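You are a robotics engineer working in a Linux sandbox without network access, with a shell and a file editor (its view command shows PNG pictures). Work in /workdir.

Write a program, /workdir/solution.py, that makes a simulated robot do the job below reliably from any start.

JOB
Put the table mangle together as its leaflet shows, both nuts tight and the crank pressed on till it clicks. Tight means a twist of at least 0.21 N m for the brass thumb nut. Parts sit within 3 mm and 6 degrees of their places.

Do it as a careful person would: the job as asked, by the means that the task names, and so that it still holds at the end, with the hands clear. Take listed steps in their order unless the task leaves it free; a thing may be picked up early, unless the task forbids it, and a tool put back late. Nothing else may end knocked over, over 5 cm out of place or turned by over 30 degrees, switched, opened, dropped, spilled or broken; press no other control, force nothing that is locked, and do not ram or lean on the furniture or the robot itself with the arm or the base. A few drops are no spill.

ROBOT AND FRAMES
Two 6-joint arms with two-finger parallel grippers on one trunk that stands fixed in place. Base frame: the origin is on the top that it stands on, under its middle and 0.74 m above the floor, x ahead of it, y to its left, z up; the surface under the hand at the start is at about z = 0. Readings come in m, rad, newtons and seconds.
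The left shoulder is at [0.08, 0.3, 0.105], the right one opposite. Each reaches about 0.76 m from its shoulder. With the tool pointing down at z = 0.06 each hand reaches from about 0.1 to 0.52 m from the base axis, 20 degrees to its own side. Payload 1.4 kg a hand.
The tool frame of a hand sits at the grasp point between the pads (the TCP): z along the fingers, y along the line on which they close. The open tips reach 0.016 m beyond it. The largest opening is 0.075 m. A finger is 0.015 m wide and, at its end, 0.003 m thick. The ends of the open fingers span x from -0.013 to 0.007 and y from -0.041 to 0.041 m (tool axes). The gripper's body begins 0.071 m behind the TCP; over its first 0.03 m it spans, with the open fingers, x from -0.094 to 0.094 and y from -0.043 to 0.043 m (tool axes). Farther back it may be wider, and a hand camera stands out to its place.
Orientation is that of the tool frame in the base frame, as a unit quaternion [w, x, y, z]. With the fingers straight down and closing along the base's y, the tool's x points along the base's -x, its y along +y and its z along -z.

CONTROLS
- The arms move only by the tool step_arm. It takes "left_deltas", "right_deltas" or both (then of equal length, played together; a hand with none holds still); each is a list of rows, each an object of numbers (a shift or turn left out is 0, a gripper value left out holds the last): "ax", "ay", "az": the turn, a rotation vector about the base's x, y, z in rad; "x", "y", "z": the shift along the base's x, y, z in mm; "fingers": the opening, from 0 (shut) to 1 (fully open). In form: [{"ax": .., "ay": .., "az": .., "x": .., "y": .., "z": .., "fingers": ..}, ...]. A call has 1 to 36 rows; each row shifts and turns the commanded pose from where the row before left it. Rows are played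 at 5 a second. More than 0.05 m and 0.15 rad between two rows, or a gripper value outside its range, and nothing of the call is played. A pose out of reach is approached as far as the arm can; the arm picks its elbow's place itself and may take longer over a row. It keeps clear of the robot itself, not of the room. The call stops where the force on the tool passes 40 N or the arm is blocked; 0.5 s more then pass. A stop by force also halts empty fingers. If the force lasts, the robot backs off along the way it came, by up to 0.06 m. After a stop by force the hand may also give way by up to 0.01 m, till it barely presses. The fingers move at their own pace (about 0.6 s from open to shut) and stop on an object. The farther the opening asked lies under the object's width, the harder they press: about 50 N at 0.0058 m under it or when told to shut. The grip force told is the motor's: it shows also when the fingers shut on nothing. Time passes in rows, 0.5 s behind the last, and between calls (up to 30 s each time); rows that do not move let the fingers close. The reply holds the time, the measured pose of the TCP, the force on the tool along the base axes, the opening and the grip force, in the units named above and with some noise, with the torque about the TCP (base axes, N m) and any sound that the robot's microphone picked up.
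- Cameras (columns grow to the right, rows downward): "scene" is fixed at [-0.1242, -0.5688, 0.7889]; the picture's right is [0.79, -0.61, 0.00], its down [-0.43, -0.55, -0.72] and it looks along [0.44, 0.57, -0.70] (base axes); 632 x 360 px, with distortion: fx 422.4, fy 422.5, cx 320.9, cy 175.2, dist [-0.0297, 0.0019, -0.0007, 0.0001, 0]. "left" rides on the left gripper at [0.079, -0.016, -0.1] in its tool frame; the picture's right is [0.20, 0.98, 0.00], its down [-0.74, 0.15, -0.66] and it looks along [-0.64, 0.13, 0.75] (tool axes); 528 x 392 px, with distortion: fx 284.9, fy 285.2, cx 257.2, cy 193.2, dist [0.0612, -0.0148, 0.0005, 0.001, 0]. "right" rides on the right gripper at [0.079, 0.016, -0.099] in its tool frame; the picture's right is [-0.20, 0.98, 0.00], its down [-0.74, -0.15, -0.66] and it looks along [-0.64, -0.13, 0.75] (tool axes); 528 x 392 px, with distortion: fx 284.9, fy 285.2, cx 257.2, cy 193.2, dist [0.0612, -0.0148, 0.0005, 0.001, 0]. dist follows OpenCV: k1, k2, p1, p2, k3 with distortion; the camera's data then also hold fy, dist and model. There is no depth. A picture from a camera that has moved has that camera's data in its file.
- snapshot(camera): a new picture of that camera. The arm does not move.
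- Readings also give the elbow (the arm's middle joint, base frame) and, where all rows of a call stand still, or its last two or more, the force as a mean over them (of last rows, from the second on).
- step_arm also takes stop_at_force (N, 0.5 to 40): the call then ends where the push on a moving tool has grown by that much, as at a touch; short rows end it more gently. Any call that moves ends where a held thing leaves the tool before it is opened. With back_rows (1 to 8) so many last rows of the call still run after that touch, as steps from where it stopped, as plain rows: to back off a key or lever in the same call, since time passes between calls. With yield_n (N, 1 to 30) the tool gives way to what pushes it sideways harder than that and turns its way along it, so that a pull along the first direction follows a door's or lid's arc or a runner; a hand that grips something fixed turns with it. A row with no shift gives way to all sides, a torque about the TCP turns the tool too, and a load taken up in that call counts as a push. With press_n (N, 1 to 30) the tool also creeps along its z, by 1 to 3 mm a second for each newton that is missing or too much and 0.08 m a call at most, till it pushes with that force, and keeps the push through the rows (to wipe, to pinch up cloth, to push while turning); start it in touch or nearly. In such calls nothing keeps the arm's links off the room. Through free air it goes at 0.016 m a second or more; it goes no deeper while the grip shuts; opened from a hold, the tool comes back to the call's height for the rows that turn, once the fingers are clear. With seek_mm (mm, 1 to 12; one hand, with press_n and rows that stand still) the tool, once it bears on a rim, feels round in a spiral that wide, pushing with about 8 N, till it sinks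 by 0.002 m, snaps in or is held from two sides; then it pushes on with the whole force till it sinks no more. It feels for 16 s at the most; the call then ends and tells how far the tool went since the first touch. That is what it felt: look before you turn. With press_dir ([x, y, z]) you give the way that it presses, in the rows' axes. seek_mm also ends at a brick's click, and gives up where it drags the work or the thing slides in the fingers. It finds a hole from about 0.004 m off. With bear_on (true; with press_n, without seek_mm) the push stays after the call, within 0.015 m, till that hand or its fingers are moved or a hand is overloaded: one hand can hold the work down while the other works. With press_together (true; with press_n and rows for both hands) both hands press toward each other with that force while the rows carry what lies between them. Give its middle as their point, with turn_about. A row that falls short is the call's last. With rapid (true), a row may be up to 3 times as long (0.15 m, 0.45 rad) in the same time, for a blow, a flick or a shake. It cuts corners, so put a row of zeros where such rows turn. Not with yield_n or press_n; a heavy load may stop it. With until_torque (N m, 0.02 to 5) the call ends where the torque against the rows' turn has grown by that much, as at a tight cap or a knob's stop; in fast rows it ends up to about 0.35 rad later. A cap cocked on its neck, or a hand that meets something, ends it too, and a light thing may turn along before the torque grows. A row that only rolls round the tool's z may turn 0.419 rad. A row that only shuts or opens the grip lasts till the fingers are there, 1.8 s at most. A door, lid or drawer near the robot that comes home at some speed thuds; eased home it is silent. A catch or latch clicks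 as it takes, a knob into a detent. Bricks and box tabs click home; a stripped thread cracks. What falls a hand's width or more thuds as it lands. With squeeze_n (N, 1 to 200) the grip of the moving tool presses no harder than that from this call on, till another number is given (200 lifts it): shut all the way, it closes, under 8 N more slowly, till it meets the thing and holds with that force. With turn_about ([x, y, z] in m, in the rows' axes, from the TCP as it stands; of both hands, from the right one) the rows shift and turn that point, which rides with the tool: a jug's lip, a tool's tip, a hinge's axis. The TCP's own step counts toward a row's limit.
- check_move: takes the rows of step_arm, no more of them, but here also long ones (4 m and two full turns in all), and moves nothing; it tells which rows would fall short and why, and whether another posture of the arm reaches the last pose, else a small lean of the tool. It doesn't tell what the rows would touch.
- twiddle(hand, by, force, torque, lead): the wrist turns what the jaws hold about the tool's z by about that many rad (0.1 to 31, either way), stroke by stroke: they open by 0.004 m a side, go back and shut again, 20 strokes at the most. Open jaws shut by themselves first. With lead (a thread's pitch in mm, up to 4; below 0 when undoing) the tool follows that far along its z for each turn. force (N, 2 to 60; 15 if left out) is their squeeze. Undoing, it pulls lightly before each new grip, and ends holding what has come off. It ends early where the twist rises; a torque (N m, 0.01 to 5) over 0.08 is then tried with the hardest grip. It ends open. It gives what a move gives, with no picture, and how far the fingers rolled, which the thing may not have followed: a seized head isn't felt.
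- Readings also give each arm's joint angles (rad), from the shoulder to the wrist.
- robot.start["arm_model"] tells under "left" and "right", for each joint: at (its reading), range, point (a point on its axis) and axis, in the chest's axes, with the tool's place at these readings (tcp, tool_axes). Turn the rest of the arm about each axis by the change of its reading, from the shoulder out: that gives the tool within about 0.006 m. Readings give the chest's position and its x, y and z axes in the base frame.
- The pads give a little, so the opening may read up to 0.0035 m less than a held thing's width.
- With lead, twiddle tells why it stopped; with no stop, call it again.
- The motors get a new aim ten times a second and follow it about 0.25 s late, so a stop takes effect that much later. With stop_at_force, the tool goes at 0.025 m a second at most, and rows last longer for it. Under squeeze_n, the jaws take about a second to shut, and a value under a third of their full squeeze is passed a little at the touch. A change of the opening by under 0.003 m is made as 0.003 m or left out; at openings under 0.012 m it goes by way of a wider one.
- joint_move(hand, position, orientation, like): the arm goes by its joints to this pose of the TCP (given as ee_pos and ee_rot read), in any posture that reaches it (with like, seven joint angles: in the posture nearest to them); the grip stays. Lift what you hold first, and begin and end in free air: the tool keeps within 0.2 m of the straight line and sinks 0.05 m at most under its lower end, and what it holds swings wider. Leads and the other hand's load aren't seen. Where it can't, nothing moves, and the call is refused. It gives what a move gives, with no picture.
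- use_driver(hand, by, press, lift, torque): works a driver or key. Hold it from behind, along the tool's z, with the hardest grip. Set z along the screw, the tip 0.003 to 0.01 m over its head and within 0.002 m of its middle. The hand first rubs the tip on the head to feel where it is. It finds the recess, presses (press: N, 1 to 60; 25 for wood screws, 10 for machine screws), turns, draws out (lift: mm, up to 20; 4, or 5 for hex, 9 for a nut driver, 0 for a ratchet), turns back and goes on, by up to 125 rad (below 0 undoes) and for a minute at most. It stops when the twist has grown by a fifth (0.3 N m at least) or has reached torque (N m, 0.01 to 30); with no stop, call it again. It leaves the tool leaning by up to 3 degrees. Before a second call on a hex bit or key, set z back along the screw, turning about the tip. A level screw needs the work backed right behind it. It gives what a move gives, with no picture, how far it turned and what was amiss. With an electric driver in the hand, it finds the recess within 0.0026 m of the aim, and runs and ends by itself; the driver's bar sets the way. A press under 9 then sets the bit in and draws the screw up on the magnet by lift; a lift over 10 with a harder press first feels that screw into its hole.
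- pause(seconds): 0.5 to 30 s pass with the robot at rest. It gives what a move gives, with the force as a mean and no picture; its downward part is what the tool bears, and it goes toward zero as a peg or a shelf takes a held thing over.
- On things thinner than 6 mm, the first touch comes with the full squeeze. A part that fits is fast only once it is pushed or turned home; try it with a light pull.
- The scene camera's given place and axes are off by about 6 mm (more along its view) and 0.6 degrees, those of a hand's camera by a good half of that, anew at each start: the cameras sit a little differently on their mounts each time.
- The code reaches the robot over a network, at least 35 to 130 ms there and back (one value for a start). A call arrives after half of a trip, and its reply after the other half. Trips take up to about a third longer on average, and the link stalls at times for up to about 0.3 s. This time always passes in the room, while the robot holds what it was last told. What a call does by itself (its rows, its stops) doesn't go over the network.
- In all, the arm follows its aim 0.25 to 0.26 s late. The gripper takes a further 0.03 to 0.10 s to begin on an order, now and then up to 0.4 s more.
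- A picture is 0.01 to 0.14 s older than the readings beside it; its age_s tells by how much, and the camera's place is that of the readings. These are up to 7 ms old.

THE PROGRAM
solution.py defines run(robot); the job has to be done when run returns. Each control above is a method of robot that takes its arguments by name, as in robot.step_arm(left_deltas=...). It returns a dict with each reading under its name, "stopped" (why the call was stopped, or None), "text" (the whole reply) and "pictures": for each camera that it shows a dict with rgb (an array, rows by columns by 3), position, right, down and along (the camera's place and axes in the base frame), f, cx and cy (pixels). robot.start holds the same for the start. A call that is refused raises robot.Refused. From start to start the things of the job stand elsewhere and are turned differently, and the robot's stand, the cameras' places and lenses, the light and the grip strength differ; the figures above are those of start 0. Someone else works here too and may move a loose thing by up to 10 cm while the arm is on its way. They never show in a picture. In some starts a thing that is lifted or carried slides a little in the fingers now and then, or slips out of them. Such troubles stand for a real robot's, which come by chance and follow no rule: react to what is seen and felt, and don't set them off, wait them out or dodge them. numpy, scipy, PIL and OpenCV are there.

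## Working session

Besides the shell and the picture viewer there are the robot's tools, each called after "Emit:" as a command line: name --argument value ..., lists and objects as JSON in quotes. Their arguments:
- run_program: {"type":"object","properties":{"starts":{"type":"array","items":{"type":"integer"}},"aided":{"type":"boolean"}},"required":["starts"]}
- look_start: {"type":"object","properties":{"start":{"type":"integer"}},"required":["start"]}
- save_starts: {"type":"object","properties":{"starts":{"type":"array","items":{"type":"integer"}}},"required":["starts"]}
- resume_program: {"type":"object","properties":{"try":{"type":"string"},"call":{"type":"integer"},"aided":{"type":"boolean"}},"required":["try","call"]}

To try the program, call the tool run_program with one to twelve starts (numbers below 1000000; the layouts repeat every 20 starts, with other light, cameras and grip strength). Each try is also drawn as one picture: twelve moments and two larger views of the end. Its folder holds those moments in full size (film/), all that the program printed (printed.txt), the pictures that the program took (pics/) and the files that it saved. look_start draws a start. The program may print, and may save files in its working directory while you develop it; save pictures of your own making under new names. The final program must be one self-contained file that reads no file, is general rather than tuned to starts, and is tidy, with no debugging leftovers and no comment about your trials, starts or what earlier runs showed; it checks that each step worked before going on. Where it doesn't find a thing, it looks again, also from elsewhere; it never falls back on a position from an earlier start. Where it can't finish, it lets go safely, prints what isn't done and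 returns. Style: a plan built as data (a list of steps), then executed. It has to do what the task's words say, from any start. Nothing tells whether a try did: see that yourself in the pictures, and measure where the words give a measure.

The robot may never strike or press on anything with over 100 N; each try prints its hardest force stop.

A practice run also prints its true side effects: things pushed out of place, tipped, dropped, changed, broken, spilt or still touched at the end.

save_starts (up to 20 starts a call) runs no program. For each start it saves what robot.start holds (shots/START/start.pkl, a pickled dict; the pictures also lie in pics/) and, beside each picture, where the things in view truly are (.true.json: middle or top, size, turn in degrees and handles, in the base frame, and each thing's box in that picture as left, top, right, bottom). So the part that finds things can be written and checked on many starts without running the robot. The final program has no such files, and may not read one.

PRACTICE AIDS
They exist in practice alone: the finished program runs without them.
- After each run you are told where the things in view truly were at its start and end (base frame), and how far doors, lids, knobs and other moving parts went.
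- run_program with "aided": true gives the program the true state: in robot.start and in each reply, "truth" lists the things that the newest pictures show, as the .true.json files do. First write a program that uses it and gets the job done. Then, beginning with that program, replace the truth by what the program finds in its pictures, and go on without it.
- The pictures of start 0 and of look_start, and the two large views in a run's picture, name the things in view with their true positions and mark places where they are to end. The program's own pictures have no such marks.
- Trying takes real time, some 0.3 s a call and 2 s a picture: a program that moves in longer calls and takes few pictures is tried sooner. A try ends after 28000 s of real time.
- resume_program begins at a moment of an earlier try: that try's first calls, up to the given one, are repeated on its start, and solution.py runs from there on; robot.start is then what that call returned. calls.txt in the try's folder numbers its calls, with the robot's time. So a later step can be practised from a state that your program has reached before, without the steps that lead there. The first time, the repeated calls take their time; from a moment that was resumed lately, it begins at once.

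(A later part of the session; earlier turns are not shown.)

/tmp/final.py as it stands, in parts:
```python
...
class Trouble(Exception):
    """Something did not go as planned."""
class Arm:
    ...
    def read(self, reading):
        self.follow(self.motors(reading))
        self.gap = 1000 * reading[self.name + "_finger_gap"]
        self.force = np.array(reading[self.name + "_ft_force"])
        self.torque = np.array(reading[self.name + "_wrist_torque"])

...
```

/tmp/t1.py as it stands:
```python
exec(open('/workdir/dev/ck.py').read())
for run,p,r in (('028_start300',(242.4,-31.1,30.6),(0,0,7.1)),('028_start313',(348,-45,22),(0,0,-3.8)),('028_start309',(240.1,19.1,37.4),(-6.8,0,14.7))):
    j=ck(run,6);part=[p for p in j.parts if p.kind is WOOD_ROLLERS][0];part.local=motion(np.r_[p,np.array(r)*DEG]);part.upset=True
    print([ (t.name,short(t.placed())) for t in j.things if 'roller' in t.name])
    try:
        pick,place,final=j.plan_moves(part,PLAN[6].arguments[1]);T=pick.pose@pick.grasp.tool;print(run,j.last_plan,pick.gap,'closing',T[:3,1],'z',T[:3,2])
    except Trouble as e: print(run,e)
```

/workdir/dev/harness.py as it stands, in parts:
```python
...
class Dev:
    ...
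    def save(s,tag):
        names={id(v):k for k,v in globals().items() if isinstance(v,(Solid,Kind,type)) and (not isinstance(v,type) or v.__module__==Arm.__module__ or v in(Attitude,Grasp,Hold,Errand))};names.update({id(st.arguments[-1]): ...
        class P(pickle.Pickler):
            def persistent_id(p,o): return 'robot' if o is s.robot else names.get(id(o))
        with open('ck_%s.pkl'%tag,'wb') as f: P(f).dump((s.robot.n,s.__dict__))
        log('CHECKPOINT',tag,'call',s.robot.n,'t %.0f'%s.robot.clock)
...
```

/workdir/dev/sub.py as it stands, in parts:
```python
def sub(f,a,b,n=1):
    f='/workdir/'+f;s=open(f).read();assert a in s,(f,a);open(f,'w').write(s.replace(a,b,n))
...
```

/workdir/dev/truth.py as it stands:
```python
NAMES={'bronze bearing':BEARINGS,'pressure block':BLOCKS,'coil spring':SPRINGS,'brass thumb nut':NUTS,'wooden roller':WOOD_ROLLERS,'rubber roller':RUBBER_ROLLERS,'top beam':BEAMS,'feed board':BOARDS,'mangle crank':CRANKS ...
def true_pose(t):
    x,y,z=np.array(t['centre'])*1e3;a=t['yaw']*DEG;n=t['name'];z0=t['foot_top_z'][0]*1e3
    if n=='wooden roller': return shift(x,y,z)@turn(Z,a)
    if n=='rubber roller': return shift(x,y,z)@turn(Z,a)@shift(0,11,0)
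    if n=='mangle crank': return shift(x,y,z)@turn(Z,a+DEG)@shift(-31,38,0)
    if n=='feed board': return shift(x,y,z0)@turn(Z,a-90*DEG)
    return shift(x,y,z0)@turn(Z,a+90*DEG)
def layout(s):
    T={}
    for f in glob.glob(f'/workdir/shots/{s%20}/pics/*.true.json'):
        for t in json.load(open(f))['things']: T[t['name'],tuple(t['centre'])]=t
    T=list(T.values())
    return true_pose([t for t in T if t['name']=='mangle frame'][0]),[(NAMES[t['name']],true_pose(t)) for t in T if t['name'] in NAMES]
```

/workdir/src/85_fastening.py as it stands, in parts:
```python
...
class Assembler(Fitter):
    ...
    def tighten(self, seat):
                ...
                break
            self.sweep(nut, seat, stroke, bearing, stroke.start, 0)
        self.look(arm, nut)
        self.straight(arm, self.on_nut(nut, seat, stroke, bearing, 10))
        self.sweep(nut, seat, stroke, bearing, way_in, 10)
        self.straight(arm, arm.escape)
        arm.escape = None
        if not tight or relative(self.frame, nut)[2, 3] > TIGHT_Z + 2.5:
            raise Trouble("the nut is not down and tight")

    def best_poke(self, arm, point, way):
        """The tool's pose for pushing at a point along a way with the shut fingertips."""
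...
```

```bash
cd /workdir; python3 - <<'E'
exec(open('/workdir/dev/sub.py').read())
sub('src/85_fastening.py','''            raise Trouble("the nut is not down and tight")
''','''            raise Trouble("the nut is not down and tight")
        print(f"A nut is down and has stood a twist of {twists[-1] - np.median(free):.2f} N m.")
''')
E
python3 dev/final.py; python3 dev/lint.py solution.py 120 v; cp solution.py dev/final_034.py; rm -rf dev/src_034; cp -r src dev/src_034; export OMP_NUM_THREADS=1; python3 /tmp/t1.py | grep start; grep -n "open(\|/workdir" solution.py
```

```text
2907 lines
unread attributes []
undefined self. ['cells', 'xs', 'ys']
undefined names []
unread fields Errand ['part', 'hand', 'index']
2907 lines; {110: 118, 120: 0, 125: 0, 130: 0}
028_start300 0.7 L [] w44 pick 15/0.59 seat 33/0.34 50.0 closing [0.99 0.12 0.  ] z [ 0.03 -0.26 -0.97]
028_start313 1.0 R [] w44 pick 15/0.56 seat 33/0.42 50.0 closing [-1.    0.07  0.  ] z [ 0.02  0.26 -0.97]
028_start309 0.9 L [] w44 pick 49/0.59 seat 33/0.34 59.0 closing [0.67 0.26 0.69] z [ 0.74 -0.16 -0.66]
```

Emit:
run_program --starts '[600,601,602,603,604,605,606,607,608,609,610,611]'

```text
start 600: the program ran to its end; ended at 1988 s after 1119 calls; force stops 0; side effects: none; picture: runs/034_start600/film.png
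truly, at the start (base frame, m): mangle frame middle [0.441, 0.012, 0.091], turned -87.0 degrees; bronze bearing middle [0.236, -0.321, 0.016], turned -101.0 degrees; pressure block middle [0.295, -0.297, 0.023], turned -82.0 degrees; coil spring middle [0.349, -0.29, 0.017], turned -82.0 degrees; bronze bearing middle [0.223, -0.271, 0.016], turned 109.0 degrees; pressure block middle [0.305, -0.368, 0.023], turned -82.0 degrees; coil spring middle [0.358, -0.361, 0.017], turned -82.0 degrees; wooden roller middle [0.212, -0.027, 0.032], turned 7.0 degrees; rubber roller middle [0.289, -0.029, 0.032], turned 7.0 degrees; feed board middle [0.326, 0.315, 0.015], turned -2.0 degrees; feed board middle [0.323, 0.235, 0.015], turned -2.0 degrees; top beam middle [0.33, 0.407, 0.02], turned -2.0 degrees; brass thumb nut middle [0.4, -0.283, 0.012], turned -82.0 degrees; brass thumb nut middle [0.41, -0.354, 0.012], turned -82.0 degrees; mangle crank middle [0.473, -0.309, 0.015], turned 7.0 degrees; small parts tray middle [0.364, -0.324, 0.006], turned -82.0 degrees
truly, at the end (base frame, m): mangle frame middle [0.441, 0.012, 0.091], turned -87.0 degrees; bronze bearing middle [0.433, 0.136, 0.046], turned 93.0 degrees; pressure block middle [0.433, 0.136, 0.121], turned 93.0 degrees; coil spring middle [0.431, 0.136, 0.14], turned 21.0 degrees; wooden roller middle [0.44, 0.014, 0.058], turned 3.0 degrees; rubber roller middle [0.442, 0.003, 0.102], turned 3.0 degrees; feed board middle [0.493, 0.016, 0.077], turned 93.0 degrees; feed board middle [0.389, 0.008, 0.077], turned -86.0 degrees; top beam middle [0.44, 0.013, 0.171], turned -87.0 degrees; brass thumb nut middle [0.471, -0.111, 0.173], turned -85.0 degrees
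A nut is down and has stood a twist of 0.28 N m.
A nut is down and has stood a twist of 0.27 N m.
fit the crank: there is something under the crank
The mangle is put together.

start 601: the program ran to its end; ended at 1963 s after 1152 calls; force stops 0; side effects: none; picture: runs/034_start601/film.png
truly, at the start (base frame, m): mangle frame middle [0.453, -0.021, 0.091], turned -90.0 degrees; bronze bearing middle [0.248, -0.354, 0.016], turned -90.0 degrees; pressure block middle [0.306, -0.354, 0.023], turned -90.0 degrees; coil spring middle [0.36, -0.354, 0.017], turned -90.0 degrees; bronze bearing middle [0.223, -0.489, 0.012], turned -123.0 degrees; pressure block middle [0.306, -0.426, 0.023], turned -90.0 degrees; coil spring middle [0.36, -0.426, 0.017], turned -90.0 degrees; wooden roller middle [0.219, -0.065, 0.032], turned 14.0 degrees; rubber roller middle [0.295, -0.057, 0.032], turned 14.0 degrees; feed board middle [0.362, 0.282, 0.015], turned -3.0 degrees; feed board middle [0.357, 0.202, 0.015], turned -3.0 degrees; top beam middle [0.367, 0.373, 0.02], turned -3.0 degrees; brass thumb nut middle [0.412, -0.354, 0.012], turned -90.0 degrees; brass thumb nut middle [0.412, -0.426, 0.012], turned -90.0 degrees; mangle crank middle [0.48, -0.39, 0.015], turned -1.0 degrees; long parts tray middle [0.362, 0.292, 0.006], turned -93.0 degrees
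truly, at the end (base frame, m): mangle frame middle [0.453, -0.021, 0.091], turned -90.0 degrees; pressure block middle [0.452, -0.144, 0.121], turned -90.0 degrees; bronze bearing middle [0.453, 0.104, 0.046], turned 89.0 degrees; pressure block middle [0.453, 0.104, 0.121], turned 90.0 degrees; coil spring middle [0.451, 0.104, 0.14], turned 29.0 degrees; wooden roller middle [0.452, -0.019, 0.058], turned 0.0 degrees; rubber roller middle [0.454, -0.03, 0.102], turned 0.0 degrees; feed board middle [0.505, -0.022, 0.077], turned 89.0 degrees; feed board middle [0.401, -0.02, 0.077], turned -90.0 degrees; top beam middle [0.452, -0.02, 0.171], turned -90.0 degrees; brass thumb nut middle [0.475, -0.145, 0.173], turned -80.0 degrees; brass thumb nut middle [0.431, 0.103, 0.173], turned -46.0 degrees; mangle crank middle [0.455, -0.203, 0.071], turned 0.0 degrees
fit the right bearing: there is something under the bearing
A nut is down and has stood a twist of 0.26 N m.
A nut is down and has stood a twist of 0.28 N m.
The mangle is put together.

start 602: the program ran to its end; ended at 2013 s after 1213 calls; force stops 0; side effects: none; picture: runs/034_start602/film.png
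truly, at the start (base frame, m): mangle frame middle [0.434, 0.007, 0.091], turned -91.0 degrees; bronze bearing middle [0.238, -0.443, 0.012], turned 8.0 degrees; pressure block middle [0.319, -0.255, 0.023], turned -94.0 degrees; coil spring middle [0.373, -0.259, 0.017], turned -94.0 degrees; bronze bearing middle [0.256, -0.323, 0.016], turned -94.0 degrees; pressure block middle [0.314, -0.327, 0.023], turned -94.0 degrees; coil spring middle [0.368, -0.33, 0.017], turned -94.0 degrees; wooden roller middle [0.214, -0.017, 0.032], turned 6.0 degrees; rubber roller middle [0.291, -0.02, 0.032], turned 6.0 degrees; feed board middle [0.317, 0.31, 0.015], turned 5.0 degrees; feed board middle [0.325, 0.23, 0.015], turned 5.0 degrees; top beam middle [0.309, 0.401, 0.02], turned 5.0 degrees; brass thumb nut middle [0.425, -0.262, 0.012], turned -94.0 degrees; brass thumb nut middle [0.42, -0.334, 0.012], turned -94.0 degrees; mangle crank middle [0.49, -0.302, 0.015], turned -5.0 degrees; small parts tray middle [0.381, -0.295, 0.006], turned -94.0 degrees
truly, at the end (base frame, m): mangle frame middle [0.434, 0.007, 0.091], turned -91.0 degrees; bronze bearing middle [0.436, 0.132, 0.046], turned -91.0 degrees; pressure block middle [0.435, 0.132, 0.121], turned 89.0 degrees; coil spring middle [0.434, 0.132, 0.14], turned -1.0 degrees; wooden roller middle [0.433, 0.009, 0.058], turned -1.0 degrees; rubber roller middle [0.434, -0.002, 0.102], turned -1.0 degrees; feed board middle [0.486, 0.006, 0.077], turned 89.0 degrees; feed board middle [0.382, 0.008, 0.077], turned -91.0 degrees; top beam middle [0.434, 0.008, 0.171], turned -91.0 degrees; brass thumb nut middle [0.413, 0.132, 0.173], turned -37.0 degrees; mangle crank middle [0.433, -0.175, 0.071],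 turned -1.0 degrees
A nut is down and has stood a twist of 0.30 N m.
A nut is down and has stood a twist of 0.28 N m.
The mangle is put together.

start 603: the program ran to its end; ended at 2160 s after 1217 calls; force stops 0; side effects: none; picture: runs/034_start603/film.png
truly, at the start (base frame, m): mangle frame middle [0.402, 0.251, 0.091], turned -95.0 degrees; bronze bearing middle [0.064, -0.136, 0.012], turned -105.0 degrees; pressure block middle [0.264, -0.017, 0.023], turned -89.0 degrees; coil spring middle [0.318, -0.017, 0.017], turned -89.0 degrees; bronze bearing middle [0.185, -0.204, 0.012], turned 97.0 degrees; pressure block middle [0.265, -0.089, 0.023], turned -89.0 degrees; coil spring middle [0.319, -0.089, 0.017], turned -89.0 degrees; wooden roller middle [0.186, 0.233, 0.032], turned -2.0 degrees; rubber roller middle [0.262, 0.22, 0.032], turned -2.0 degrees; feed board middle [0.281, 0.56, 0.015], turned -4.0 degrees; feed board middle [0.276, 0.48, 0.015], turned -4.0 degrees; top beam middle [0.287, 0.652, 0.02], turned -4.0 degrees; brass thumb nut middle [0.37, -0.016, 0.012], turned -89.0 degrees; brass thumb nut middle [0.371, -0.088, 0.012], turned -89.0 degrees; mangle crank middle [0.438, -0.051, 0.015], turned 0.0 degrees; yellow t-shirt middle [0.333, -0.301, 0.032], its own corners (two of the hem, then the upper outer ends) [[0.254, -0.305, 0.001], [0.326, -0.297, 0.001], [0.382, -0.399, 0.001], [0.278, -0.224, 0.001]], the middle of its top edge [0.417, -0.323, 0.005], 21% lying open
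truly, at the end (base frame, m): mangle frame middle [0.402, 0.251, 0.091], turned -95.0 degrees; bronze bearing middle [0.413, 0.375, 0.046], turned 85.0 degrees; pressure block middle [0.392, 0.127, 0.121], turned -95.0 degrees; pressure block middle [0.412, 0.375, 0.121], turned -95.0 degrees; coil spring middle [0.41, 0.375, 0.14], turned -32.0 degrees; wooden roller middle [0.401, 0.25, 0.058], turned -5.0 degrees; rubber roller middle [0.401, 0.242, 0.102], turned -5.0 degrees; feed board middle [0.454, 0.246, 0.077], turned 85.0 degrees; feed board middle [0.349, 0.255, 0.077], turned -95.0 degrees; top beam middle [0.401, 0.25, 0.171], turned 85.0 degrees; brass thumb nut middle [0.413, 0.125, 0.173], turned -76.0 degrees; brass thumb nut middle [0.39, 0.376, 0.173], turned -51.0 degrees; mangle crank middle [0.389, 0.069, 0.071], turned -5.0 degrees
fit the right bearing: the bearing is not where it was
A nut is down and has stood a twist of 0.33 N m.
A nut is down and has stood a twist of 0.30 N m.
The mangle is put together.

start 604: the program ran to its end; ended at 2054 s after 1226 calls; force stops 0; side effects: none; picture: runs/034_start604/film.png
truly, at the start (base frame, m): mangle frame middle [0.39, -0.033, 0.091], turned -93.0 degrees; bronze bearing middle [0.202, -0.37, 0.016], turned -142.0 degrees; pressure block middle [0.271, -0.358, 0.023], turned -89.0 degrees; coil spring middle [0.325, -0.357, 0.017], turned -89.0 degrees; bronze bearing middle [0.065, -0.453, 0.012], turned 176.0 degrees; pressure block middle [0.273, -0.43, 0.023], turned -89.0 degrees; coil spring middle [0.327, -0.429, 0.017], turned -89.0 degrees; wooden roller middle [0.164, -0.115, 0.032], turned 6.0 degrees; rubber roller middle [0.241, -0.118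, 0.032], turned 6.0 degrees; feed board middle [0.277, 0.301, 0.015], turned -1.0 degrees; feed board middle [0.276, 0.221, 0.015], turned -1.0 degrees; top beam middle [0.278, 0.393, 0.02], turned -1.0 degrees; brass thumb nut middle [0.377, -0.356, 0.012], turned -89.0 degrees; brass thumb nut middle [0.379, -0.428, 0.012], turned -89.0 degrees; mangle crank middle [0.446, -0.39, 0.015], turned 0.0 degrees; long parts tray middle [0.277, 0.311, 0.006], turned -91.0 degrees
truly, at the end (base frame, m): mangle frame middle [0.39, -0.033, 0.091], turned -93.0 degrees; bronze bearing middle [0.396, 0.091, 0.046], turned -93.0 degrees; pressure block middle [0.397, 0.091, 0.121], turned -93.0 degrees; coil spring middle [0.397, 0.091, 0.141], turned -86.0 degrees; wooden roller middle [0.389, -0.031, 0.058], turned -3.0 degrees; rubber roller middle [0.39, -0.042, 0.102], turned -3.0 degrees; feed board middle [0.442, -0.036, 0.077], turned 87.0 degrees; feed board middle [0.338, -0.031, 0.077], turned -93.0 degrees; top beam middle [0.39, -0.032, 0.171], turned -93.0 degrees; brass thumb nut middle [0.406, -0.158, 0.173], turned -73.0 degrees; brass thumb nut middle [0.374, 0.092, 0.173], turned -14.0 degrees
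A nut is down and has stood a twist of 0.27 N m.
A nut is down and has stood a twist of 0.31 N m.
fit the crank: the fingers did not close on the crank as they should
The mangle is put together.

start 605: the program ran to its end; ended at 2002 s after 1216 calls; force stops 0; side effects: none; picture: runs/034_start605/film.png
truly, at the start (base frame, m): mangle frame middle [0.446, 0.106, 0.091], turned -89.0 degrees; bronze bearing middle [0.265, -0.242, 0.016], turned 8.0 degrees; pressure block middle [0.325, -0.209, 0.023], turned -91.0 degrees; coil spring middle [0.379, -0.209, 0.017], turned -91.0 degrees; bronze bearing middle [0.161, -0.303, 0.012], turned 120.0 degrees; pressure block middle [0.324, -0.281, 0.023], turned -91.0 degrees; coil spring middle [0.378, -0.281, 0.017], turned -91.0 degrees; wooden roller middle [0.232, 0.049, 0.032], turned 0.0 degrees; rubber roller middle [0.308, 0.038, 0.032], turned 0.0 degrees; feed board middle [0.319, 0.417, 0.015], turned -3.0 degrees; feed board middle [0.315, 0.337, 0.015], turned -3.0 degrees; top beam middle [0.323, 0.509, 0.02], turned -3.0 degrees; brass thumb nut middle [0.431, -0.21, 0.012], turned -91.0 degrees; brass thumb nut middle [0.43, -0.282, 0.012], turned -91.0 degrees; mangle crank middle [0.499, -0.246, 0.015], turned -2.0 degrees; small parts tray middle [0.389, -0.245, 0.006], turned -91.0 degrees
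truly, at the end (base frame, m): mangle frame middle [0.446, 0.106, 0.091], turned -89.0 degrees; bronze bearing middle [0.444, 0.23, 0.046], turned 91.0 degrees; pressure block middle [0.444, 0.23, 0.121], turned 91.0 degrees; coil spring middle [0.442, 0.23, 0.14], turned 18.0 degrees; wooden roller middle [0.445, 0.108, 0.058], turned 1.0 degrees; rubber roller middle [0.447, 0.097, 0.102], turned 1.0 degrees; feed board middle [0.498, 0.106, 0.077], turned 91.0 degrees; feed board middle [0.394, 0.105, 0.077], turned -89.0 degrees; top beam middle [0.446, 0.107, 0.171], turned -89.0 degrees; brass thumb nut middle [0.422, 0.229, 0.173], turned -34.0 degrees
A nut is down and has stood a twist of 0.35 N m.
A nut is down and has stood a twist of 0.30 N m.
The mangle is put together.

start 606: the program ran to its end; ended at 2026 s after 1170 calls; force stops 0; side effects: none; picture: runs/034_start606/film.png
truly, at the start (base frame, m): mangle frame middle [0.454, 0.116, 0.091], turned -96.0 degrees; bronze bearing middle [0.154, -0.276, 0.012], turned 77.0 degrees; pressure block middle [0.306, -0.204, 0.023], turned -90.0 degrees; coil spring middle [0.36, -0.204, 0.017], turned -90.0 degrees; bronze bearing middle [0.251, -0.297, 0.016], turned -119.0 degrees; pressure block middle [0.306, -0.276, 0.023], turned -90.0 degrees; coil spring middle [0.36, -0.276, 0.017], turned -90.0 degrees; wooden roller middle [0.212, 0.117, 0.032], turned 0.0 degrees; rubber roller middle [0.288, 0.106, 0.032], turned 0.0 degrees; feed board middle [0.357, 0.434, 0.015], turned -1.0 degrees; feed board middle [0.356, 0.354, 0.015], turned -1.0 degrees; top beam middle [0.358, 0.526, 0.02], turned -1.0 degrees; brass thumb nut middle [0.412, -0.204, 0.012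], turned -90.0 degrees; brass thumb nut middle [0.412, -0.276, 0.012], turned -90.0 degrees; mangle crank middle [0.48, -0.24, 0.015], turned -1.0 degrees; small parts tray middle [0.37, -0.24, 0.006], turned -90.0 degrees
truly, at the end (base frame, m): mangle frame middle [0.454, 0.116, 0.091], turned -96.0 degrees; bronze bearing middle [0.467, 0.24, 0.046], turned -96.0 degrees; pressure block middle [0.467, 0.24, 0.121], turned 84.0 degrees; coil spring middle [0.464, 0.24, 0.14], turned -16.0 degrees; wooden roller middle [0.454, 0.117, 0.058], turned -6.0 degrees; rubber roller middle [0.454, 0.107, 0.102], turned -6.0 degrees; feed board middle [0.506, 0.111, 0.077], turned 84.0 degrees; feed board middle [0.402, 0.121, 0.077], turned -96.0 degrees; top beam middle [0.454, 0.117, 0.171], turned -96.0 degrees; brass thumb nut middle [0.463, -0.01, 0.173], turned -85.0 degrees; brass thumb nut middle [0.445, 0.242, 0.173], turned -35.0 degrees; mangle crank middle [0.437, -0.065, 0.071], turned -6.0 degrees
A nut is down and has stood a twist of 0.38 N m.
A nut is down and has stood a twist of 0.40 N m.
fit the front feed board: the feed board is not where it was
The mangle is put together.

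start 607: the program ran to its end; ended at 1998 s after 1226 calls; force stops 0; side effects: none; picture: runs/034_start607/film.png
truly, at the start (base frame, m): mangle frame middle [0.444, 0.204, 0.091], turned -85.0 degrees; bronze bearing middle [0.145, -0.227, 0.012], turned -163.0 degrees; pressure block middle [0.318, -0.098, 0.023], turned -87.0 degrees; coil spring middle [0.372, -0.095, 0.017], turned -87.0 degrees; bronze bearing middle [0.123, -0.177, 0.012], turned 146.0 degrees; pressure block middle [0.321, -0.17, 0.023], turned -87.0 degrees; coil spring middle [0.375, -0.167, 0.017], turned -87.0 degrees; wooden roller middle [0.228, 0.205, 0.032], turned -1.0 degrees; rubber roller middle [0.303, 0.192, 0.032], turned -1.0 degrees; feed board middle [0.368, 0.567, 0.015], turned 1.0 degrees; feed board middle [0.369, 0.487, 0.015], turned 1.0 degrees; top beam middle [0.366, 0.659, 0.02], turned 1.0 degrees; brass thumb nut middle [0.424, -0.093, 0.012], turned -87.0 degrees; brass thumb nut middle [0.427, -0.165, 0.012], turned -87.0 degrees; mangle crank middle [0.494, -0.126, 0.015], turned 2.0 degrees; yellow t-shirt middle [0.383, -0.351, 0.032], its own corners (two of the hem, then the upper outer ends) [[0.304, -0.355, 0.001], [0.376, -0.347, 0.001], [0.432, -0.449, 0.001], [0.328, -0.274, 0.001]], the middle of its top edge [0.467, -0.373, 0.005], 21% lying open
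truly, at the end (base frame, m): mangle frame middle [0.444, 0.204, 0.091], turned -85.0 degrees; bronze bearing middle [0.433, 0.327, 0.046], turned 95.0 degrees; pressure block middle [0.454, 0.081, 0.12], turned -85.0 degrees; pressure block middle [0.433, 0.328, 0.121], turned -85.0 degrees; coil spring middle [0.433, 0.327, 0.141], turned -26.0 degrees; wooden roller middle [0.443, 0.205, 0.058], turned 5.0 degrees; rubber roller middle [0.446, 0.195, 0.102], turned 5.0 degrees; feed board middle [0.496, 0.209, 0.077], turned 95.0 degrees; feed board middle [0.393, 0.199, 0.077], turned -85.0 degrees; top beam middle [0.444, 0.204, 0.171], turned -85.0 degrees; brass thumb nut middle [0.477, 0.082, 0.173], turned -88.0 degrees; brass thumb nut middle [0.411, 0.325, 0.173], turned -53.0 degrees
A nut is down and has stood a twist of 0.32 N m.
A nut is down and has stood a twist of 0.28 N m.
The mangle is put together.

start 608: the program ran to its end; ended at 2144 s after 1195 calls; force stops 0; side effects: none; picture: runs/034_start608/film.png
truly, at the start (base frame, m): mangle frame middle [0.391, 0.123, 0.091], turned -87.0 degrees; bronze bearing middle [0.204, -0.167, 0.016], turned -72.0 degrees; pressure block middle [0.252, -0.203, 0.023], turned -92.0 degrees; coil spring middle [0.306, -0.205, 0.017], turned -92.0 degrees; bronze bearing middle [0.204, -0.293, 0.016], turned 142.0 degrees; pressure block middle [0.249, -0.275, 0.023], turned -92.0 degrees; coil spring middle [0.303, -0.277, 0.017], turned -92.0 degrees; wooden roller middle [0.178, 0.058, 0.032], turned 1.0 degrees; rubber roller middle [0.254, 0.049, 0.032], turned 1.0 degrees; feed board middle [0.291, 0.449, 0.015], turned -4.0 degrees; feed board middle [0.285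, 0.369, 0.015], turned -4.0 degrees; top beam middle [0.297, 0.54, 0.02], turned -4.0 degrees; brass thumb nut middle [0.358, -0.207, 0.012], turned -92.0 degrees; brass thumb nut middle [0.355, -0.279, 0.012], turned -92.0 degrees; mangle crank middle [0.424, -0.245, 0.015], turned -3.0 degrees; small parts tray middle [0.315, -0.241, 0.006], turned -92.0 degrees
truly, at the end (base frame, m): mangle frame middle [0.391, 0.123, 0.091], turned -87.0 degrees; pressure block middle [0.398, 0.0, 0.121], turned -87.0 degrees; bronze bearing middle [0.385, 0.247, 0.046], turned -87.0 degrees; pressure block middle [0.385, 0.247, 0.121], turned 93.0 degrees; coil spring middle [0.383, 0.247, 0.14], turned -25.0 degrees; wooden roller middle [0.391, 0.123, 0.058], turned 3.0 degrees; rubber roller middle [0.393, 0.114, 0.102], turned 3.0 degrees; feed board middle [0.443, 0.126, 0.077], turned 93.0 degrees; feed board middle [0.34, 0.121, 0.077], turned -87.0 degrees; top beam middle [0.391, 0.124, 0.171], turned -87.0 degrees; brass thumb nut middle [0.42, 0.001, 0.173], turned -96.0 degrees; brass thumb nut middle [0.363, 0.246, 0.173], turned 79.0 degrees; mangle crank middle [0.404, -0.058, 0.071], turned 3.0 degrees
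A nut is down and has stood a twist of 0.26 N m.
A nut is down and has stood a twist of 0.30 N m.
fit the crank: the crank is not where it was
The mangle is put together.

start 609: the program ran to its end; ended at 2098 s after 1224 calls; force stops 0; side effects: none; picture: runs/034_start609/film.png
truly, at the start (base frame, m): mangle frame middle [0.452, 0.024, 0.091], turned -87.0 degrees; bronze bearing middle [0.225, -0.352, 0.016], turned 129.0 degrees; pressure block middle [0.286, -0.313, 0.023], turned -86.0 degrees; coil spring middle [0.34, -0.309, 0.017], turned -86.0 degrees; bronze bearing middle [0.127, -0.43, 0.012], turned -131.0 degrees; pressure block middle [0.291, -0.385, 0.023], turned -86.0 degrees; coil spring middle [0.344, -0.381, 0.017], turned -86.0 degrees; wooden roller middle [0.211, 0.005, 0.032], turned 13.0 degrees; rubber roller middle [0.288, 0.011, 0.032], turned 13.0 degrees; feed board middle [0.301, 0.352, 0.015], turned 5.0 degrees; feed board middle [0.309, 0.272, 0.015], turned 5.0 degrees; top beam middle [0.293, 0.444, 0.02], turned 5.0 degrees; brass thumb nut middle [0.392, -0.306, 0.012], turned -86.0 degrees; brass thumb nut middle [0.396, -0.378, 0.012], turned -86.0 degrees; mangle crank middle [0.462, -0.337, 0.015], turned 3.0 degrees; small parts tray middle [0.352, -0.345, 0.006], turned -86.0 degrees
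truly, at the end (base frame, m): mangle frame middle [0.452, 0.024, 0.091], turned -87.0 degrees; pressure block middle [0.458, -0.1, 0.121], turned -87.0 degrees; coil spring middle [0.456, -0.1, 0.14], turned -58.0 degrees; bronze bearing middle [0.445, 0.148, 0.046], turned 93.0 degrees; pressure block middle [0.444, 0.148, 0.121], turned 93.0 degrees; coil spring middle [0.442, 0.148, 0.14], turned 15.0 degrees; wooden roller middle [0.451, 0.025, 0.058], turned 3.0 degrees; rubber roller middle [0.453, 0.015, 0.102], turned 3.0 degrees; feed board middle [0.503, 0.027, 0.077], turned 93.0 degrees; feed board middle [0.4, 0.02, 0.077], turned -87.0 degrees; top beam middle [0.451, 0.025, 0.171], turned -87.0 degrees; brass thumb nut middle [0.481, -0.099, 0.173], turned -78.0 degrees; brass thumb nut middle [0.422, 0.146, 0.173], turned -38.0 degrees; mangle crank middle [0.464, -0.158, 0.071], turned 3.0 degrees
A nut is down and has stood a twist of 0.33 N m.
A nut is down and has stood a twist of 0.36 N m.
The mangle is put together.

start 610: the program ran to its end; ended at 1963 s after 1197 calls; force stops 0; side effects: none; picture: runs/034_start610/film.png
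truly, at the start (base frame, m): mangle frame middle [0.445, 0.026, 0.091], turned -88.0 degrees; bronze bearing middle [0.258, -0.288, 0.016], turned 41.0 degrees; pressure block middle [0.306, -0.304, 0.023], turned -90.0 degrees; coil spring middle [0.36, -0.304, 0.017], turned -90.0 degrees; bronze bearing middle [0.132, -0.389, 0.012], turned 109.0 degrees; pressure block middle [0.306, -0.376, 0.023], turned -90.0 degrees; coil spring middle [0.36, -0.376, 0.017], turned -90.0 degrees; wooden roller middle [0.211, -0.024, 0.032], turned -7.0 degrees; rubber roller middle [0.285, -0.044, 0.032], turned -7.0 degrees; feed board middle [0.413, 0.317, 0.015], turned -2.0 degrees; feed board middle [0.37, 0.25, 0.015], turned 0.0 degrees; top beam middle [0.37, 0.422, 0.02], turned 0.0 degrees; brass thumb nut middle [0.412, -0.304, 0.012], turned -90.0 degrees; brass thumb nut middle [0.412, -0.376, 0.012], turned -90.0 degrees; mangle crank middle [0.48, -0.34, 0.015], turned -1.0 degrees; long parts tray middle [0.37, 0.34, 0.006], turned -90.0 degrees
truly, at the end (base frame, m): mangle frame middle [0.445, 0.026, 0.091], turned -88.0 degrees; pressure block middle [0.45, -0.098, 0.121], turned -88.0 degrees; bronze bearing middle [0.44, 0.149, 0.046], turned -88.0 degrees; pressure block middle [0.44, 0.149, 0.121], turned 92.0 degrees; coil spring middle [0.439, 0.149, 0.141], turned 13.0 degrees; wooden roller middle [0.444, 0.027, 0.058], turned 2.0 degrees; rubber roller middle [0.446, 0.017, 0.102], turned 2.0 degrees; feed board middle [0.496, 0.028, 0.077], turned 92.0 degrees; feed board middle [0.392, 0.024, 0.077], turned -88.0 degrees; top beam middle [0.444, 0.026, 0.171], turned -88.0 degrees; brass thumb nut middle [0.472, -0.097, 0.173], turned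 -85.0 degrees; brass thumb nut middle [0.417, 0.149, 0.173], turned -18.0 degrees; mangle crank middle [0.454, -0.156, 0.071], turned 2.0 degrees
A nut is down and has stood a twist of 0.35 N m.
A nut is down and has stood a twist of 0.29 N m.
The mangle is put together.

start 611: the program ran to its end; ended at 2416 s after 1292 calls; force stops 0; side effects: none; picture: runs/034_start611/film.png
truly, at the start (base frame, m): mangle frame middle [0.445, 0.11, 0.091], turned -87.0 degrees; bronze bearing middle [0.246, -0.16, 0.016], turned 85.0 degrees; pressure block middle [0.306, -0.19, 0.023], turned -93.0 degrees; coil spring middle [0.36, -0.192, 0.017], turned -93.0 degrees; bronze bearing middle [0.156, -0.339, 0.012], turned -38.0 degrees; pressure block middle [0.303, -0.262, 0.023], turned -93.0 degrees; coil spring middle [0.357, -0.264, 0.017], turned -93.0 degrees; wooden roller middle [0.219, 0.052, 0.032], turned 1.0 degrees; rubber roller middle [0.295, 0.042, 0.032], turned 1.0 degrees; feed board middle [0.315, 0.424, 0.015], turned 11.0 degrees; feed board middle [0.329, 0.345, 0.015], turned 11.0 degrees; top beam middle [0.298, 0.514, 0.02], turned 11.0 degrees; brass thumb nut middle [0.412, -0.194, 0.012], turned -93.0 degrees; brass thumb nut middle [0.409, -0.266, 0.012], turned -93.0 degrees; mangle crank middle [0.479, -0.233, 0.015], turned -4.0 degrees; small parts tray middle [0.369, -0.229, 0.006], turned -93.0 degrees
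truly, at the end (base frame, m): mangle frame middle [0.445, 0.11, 0.091], turned -87.0 degrees; pressure block middle [0.451, -0.013, 0.121], turned -87.0 degrees; bronze bearing middle [0.439, 0.234, 0.046], turned 93.0 degrees; pressure block middle [0.439, 0.234, 0.121], turned 93.0 degrees; coil spring middle [0.438, 0.234, 0.141], turned -18.0 degrees; wooden roller middle [0.444, 0.112, 0.058], turned 3.0 degrees; rubber roller middle [0.446, 0.101, 0.102], turned 3.0 degrees; feed board middle [0.497, 0.112, 0.077], turned 93.0 degrees; feed board middle [0.392, 0.107, 0.077], turned -87.0 degrees; top beam middle [0.444, 0.111, 0.171], turned -87.0 degrees; brass thumb nut middle [0.473, -0.013, 0.173], turned -98.0 degrees; brass thumb nut middle [0.416, 0.233, 0.173], turned -35.0 degrees; mangle crank middle [0.457, -0.072, 0.071], turned 3.0 degrees
fit the left bearing: the bearing is not to be found
fit the left bearing: the bearing is not to be found
A nut is down and has stood a twist of 0.29 N m.
A nut is down and has stood a twist of 0.26 N m.
The mangle is put together.
```

```bash
cd /workdir && ls -la solution.py dev/final_034.py && cmp solution.py dev/final_034.py && echo same && ls runs | tail -20 && ls runs/034_start600
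```

```text
-rw-r--r-- 1 agent agent 148961 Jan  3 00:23 dev/final_034.py
-rw-r--r-- 1 agent agent 148961 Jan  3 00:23 solution.py
same
028_start508
028_start512
028_start516
029_start300
030_start313
031_start508
032_start505
033_start512
034_start600
034_start601
034_start602
034_start603
034_start604
034_start605
034_start606
034_start607
034_start608
034_start609
034_start610
034_start611
calls.txt
film
film.png
pics
printed.txt
solution.py
```

View /workdir/runs/034_start600/film.png

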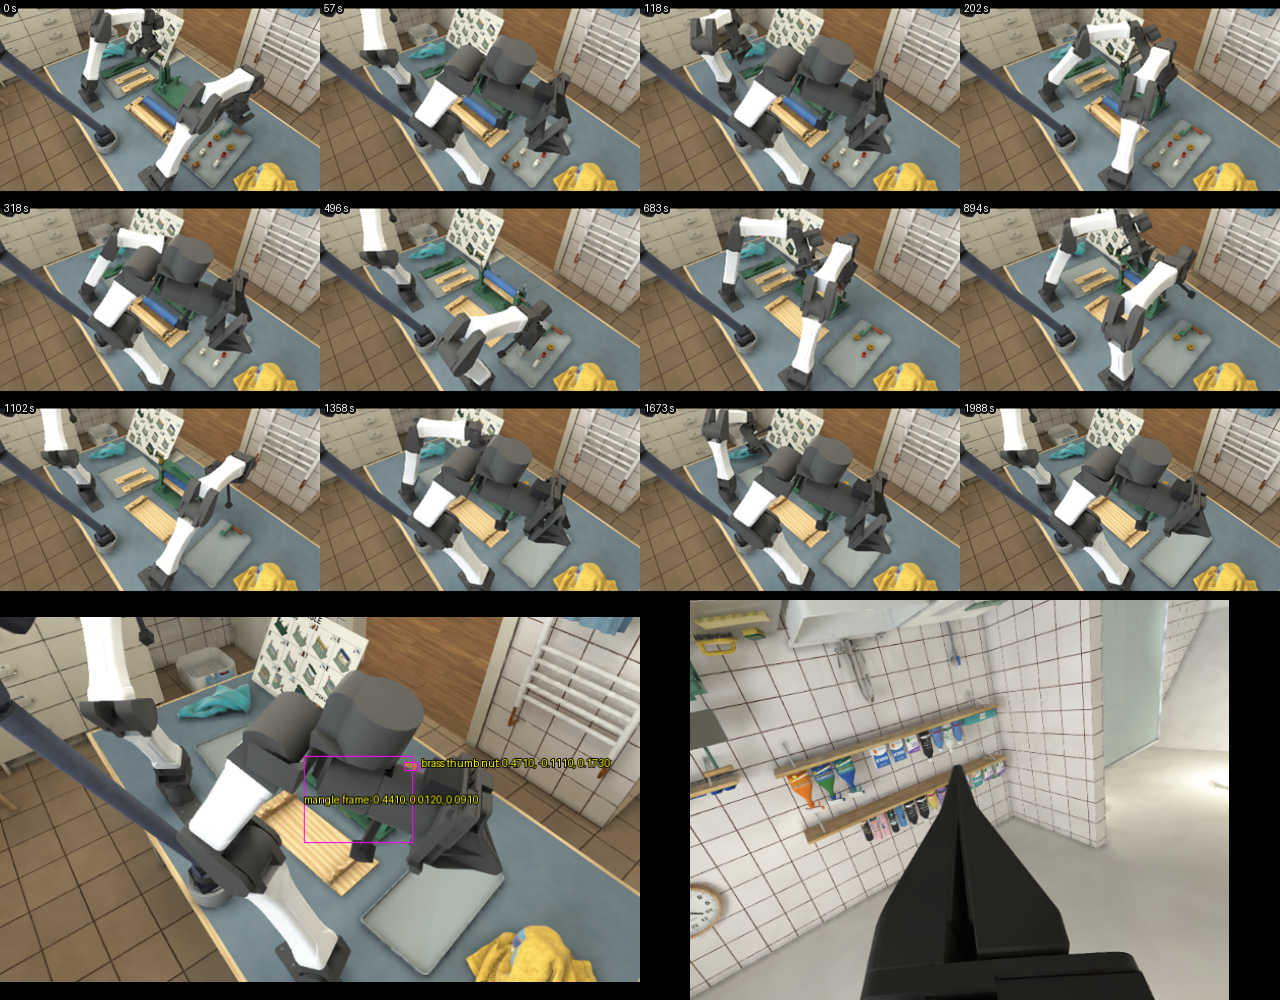

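```bash
cd /workdir && for s in 600 604 605 607; do echo == $s; ls runs/034_start$s/pics | grep png | tail -14 | tr '\n' ' '; echo; cat runs/034_start$s/printed.txt; tail -30 runs/034_start$s/calls.txt | cut -c1-140; done
```

```text
== 600
959_left.png 966_left.png 969_left.png 971_left.png 973_left.png 977_left.png 980_left.png 982_left.png 986_left.png 987_right.png 989_left.png 990_right.png 997_left.png 998_right.png 
A nut is down and has stood a twist of 0.28 N m.
A nut is down and has stood a twist of 0.27 N m.
fit the crank: there is something under the crank
The mangle is put together.
1090 1936.9 s snapshot
1091 1938.8 s step_arm
1092 1938.9 s snapshot
1093 1940.4 s step_arm
1094 1941.2 s step_arm
1095 1942.4 s step_arm
1096 1944.9 s step_arm
1097 1951.0 s step_arm
1098 1951.1 s snapshot
1099 1953.3 s step_arm
1100 1954.1 s step_arm
1101 1954.2 s snapshot
1102 1956.1 s step_arm
1103 1957.0 s step_arm
1104 1957.9 s step_arm
1105 1959.3 s step_arm
1106 1960.7 s step_arm
1107 1962.2 s step_arm
1108 1963.6 s step_arm
1109 1965.0 s step_arm
1110 1966.4 s step_arm
1111 1967.9 s step_arm
1112 1969.6 s step_arm
1113 1971.0 s step_arm
1114 1972.5 s step_arm
1115 1973.9 s step_arm
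1116 1974.0 s snapshot
1117 1981.0 s step_arm
1118 1987.2 s step_arm
1119 1988.0 s step_arm
== 604
908_left.png 917_left.png 925_left.png 934_left.png 941_left.png 950_left.png 956_left.png 966_left.png 975_left.png 982_left.png 987_left.png 993_left.png 997_left.png 999_left.png 
A nut is down and has stood a twist of 0.27 N m.
A nut is down and has stood a twist of 0.31 N m.
fit the crank: the fingers did not close on the crank as they should
The mangle is put together.
1197 2005.5 s step_arm
1198 2006.9 s step_arm
1199 2009.4 s step_arm
1200 2015.6 s step_arm
1201 2016.7 s step_arm
1202 2016.8 s snapshot
1203 2018.3 s step_arm
1204 2019.1 s step_arm
1205 2019.9 s step_arm
1206 2020.8 s step_arm
1207 2021.6 s step_arm
1208 2021.7 s snapshot
1209 2023.1 s step_arm
1210 2024.0 s step_arm
1211 2024.9 s step_arm
1212 2025.7 s step_arm
1213 2026.9 s step_arm
1214 2028.3 s step_arm
1215 2029.8 s step_arm
1216 2031.2 s step_arm
1217 2032.6 s step_arm
1218 2034.0 s step_arm
1219 2035.4 s step_arm
1220 2037.1 s step_arm
1221 2038.5 s step_arm
1222 2039.9 s step_arm
1223 2041.3 s step_arm
1224 2041.5 s snapshot
1225 2047.8 s step_arm
1226 2053.9 s step_arm
== 605
892_right.png 901_right.png 915_right.png 922_right.png 930_left.png 933_left.png 942_left.png 951_left.png 959_left.png 967_left.png 974_left.png 982_left.png 991_left.png 997_left.png 
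A nut is down and has stood a twist of 0.35 N m.
A nut is down and has stood a twist of 0.30 N m.
The mangle is put together.
1187 1953.9 s step_arm
1188 1954.7 s step_arm
1189 1955.5 s step_arm
1190 1956.3 s step_arm
1191 1957.5 s step_arm
1192 1960.0 s step_arm
1193 1966.3 s step_arm
1194 1966.5 s snapshot
1195 1967.6 s step_arm
1196 1967.8 s snapshot
1197 1968.7 s step_arm
1198 1969.6 s step_arm
1199 1970.4 s step_arm
1200 1971.2 s step_arm
1201 1972.1 s step_arm
1202 1973.5 s step_arm
1203 1975.2 s step_arm
1204 1976.6 s step_arm
1205 1978.0 s step_arm
1206 1979.4 s step_arm
1207 1980.8 s step_arm
1208 1982.2 s step_arm
1209 1983.7 s step_arm
1210 1985.1 s step_arm
1211 1986.5 s step_arm
1212 1988.1 s step_arm
1213 1989.5 s step_arm
1214 1989.6 s snapshot
1215 1995.9 s step_arm
1216 2001.8 s step_arm
== 607
899_left.png 904_left.png 909_left.png 912_left.png 922_left.png 930_left.png 938_left.png 944_left.png 951_left.png 960_left.png 969_left.png 978_left.png 985_left.png 993_left.png 
A nut is down and has stood a twist of 0.32 N m.
A nut is down and has stood a twist of 0.28 N m.
The mangle is put together.
1197 1951.1 s snapshot
1198 1952.2 s step_arm
1199 1953.0 s step_arm
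1200 1953.1 s snapshot
1201 1954.1 s step_arm
1202 1954.9 s step_arm
1203 1956.1 s step_arm
1204 1958.5 s step_arm
1205 1964.9 s step_arm
1206 1965.0 s snapshot
1207 1966.1 s step_arm
1208 1966.9 s step_arm
1209 1967.7 s step_arm
1210 1967.7 s snapshot
1211 1968.7 s step_arm
1212 1970.0 s step_arm
1213 1971.4 s step_arm
1214 1972.9 s step_arm
1215 1974.4 s step_arm
1216 1975.8 s step_arm
1217 1977.2 s step_arm
1218 1978.6 s step_arm
1219 1979.9 s step_arm
1220 1981.4 s step_arm
1221 1982.8 s step_arm
1222 1984.2 s step_arm
1223 1985.5 s step_arm
1224 1985.6 s snapshot
1225 1992.2 s step_arm
1226 1997.6 s step_arm
```

```bash
cd /workdir && python3 - <<'E'
import os,re
from PIL import Image, ImageDraw
tiles=[]
for s in (600,604,605,607):
    d=f'runs/034_start{s}/pics'
    fs=sorted([f for f in os.listdir(d) if f.endswith('.png')], key=lambda f:int(f.split('_')[0]))
    print(s, fs[-8:])
    row=[]
    for f in fs[-3:]:
        im=Image.open(os.path.join(d,f)).convert('RGB').resize((528,392))
        ImageDraw.Draw(im).text((5,5),f'{s} {f}',fill=(255,255,0))
        row.append(im)
    tiles.append(row)
W=Image.new('RGB',(528*3,392*4))
for r,row in enumerate(tiles):
    for c,im in enumerate(row):
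        W.paste(im,(528*c,392*r))
W.save('/tmp/ends034.png')
E
```

```text
600 ['1144_left.png', '1149_right.png', '1150_left.png', '1154_left.png', '1156_left.png', '1162_right.png', '1165_right.png', '1181_right.png']
604 ['1247_left.png', '1252_right.png', '1253_left.png', '1258_left.png', '1260_left.png', '1266_right.png', '1272_right.png', '1288_right.png']
605 ['1233_left.png', '1238_right.png', '1239_left.png', '1243_left.png', '1246_left.png', '1255_right.png', '1257_right.png', '1276_right.png']
607 ['1247_left.png', '1253_right.png', '1254_left.png', '1259_left.png', '1262_left.png', '1268_right.png', '1272_right.png', '1286_right.png']
```

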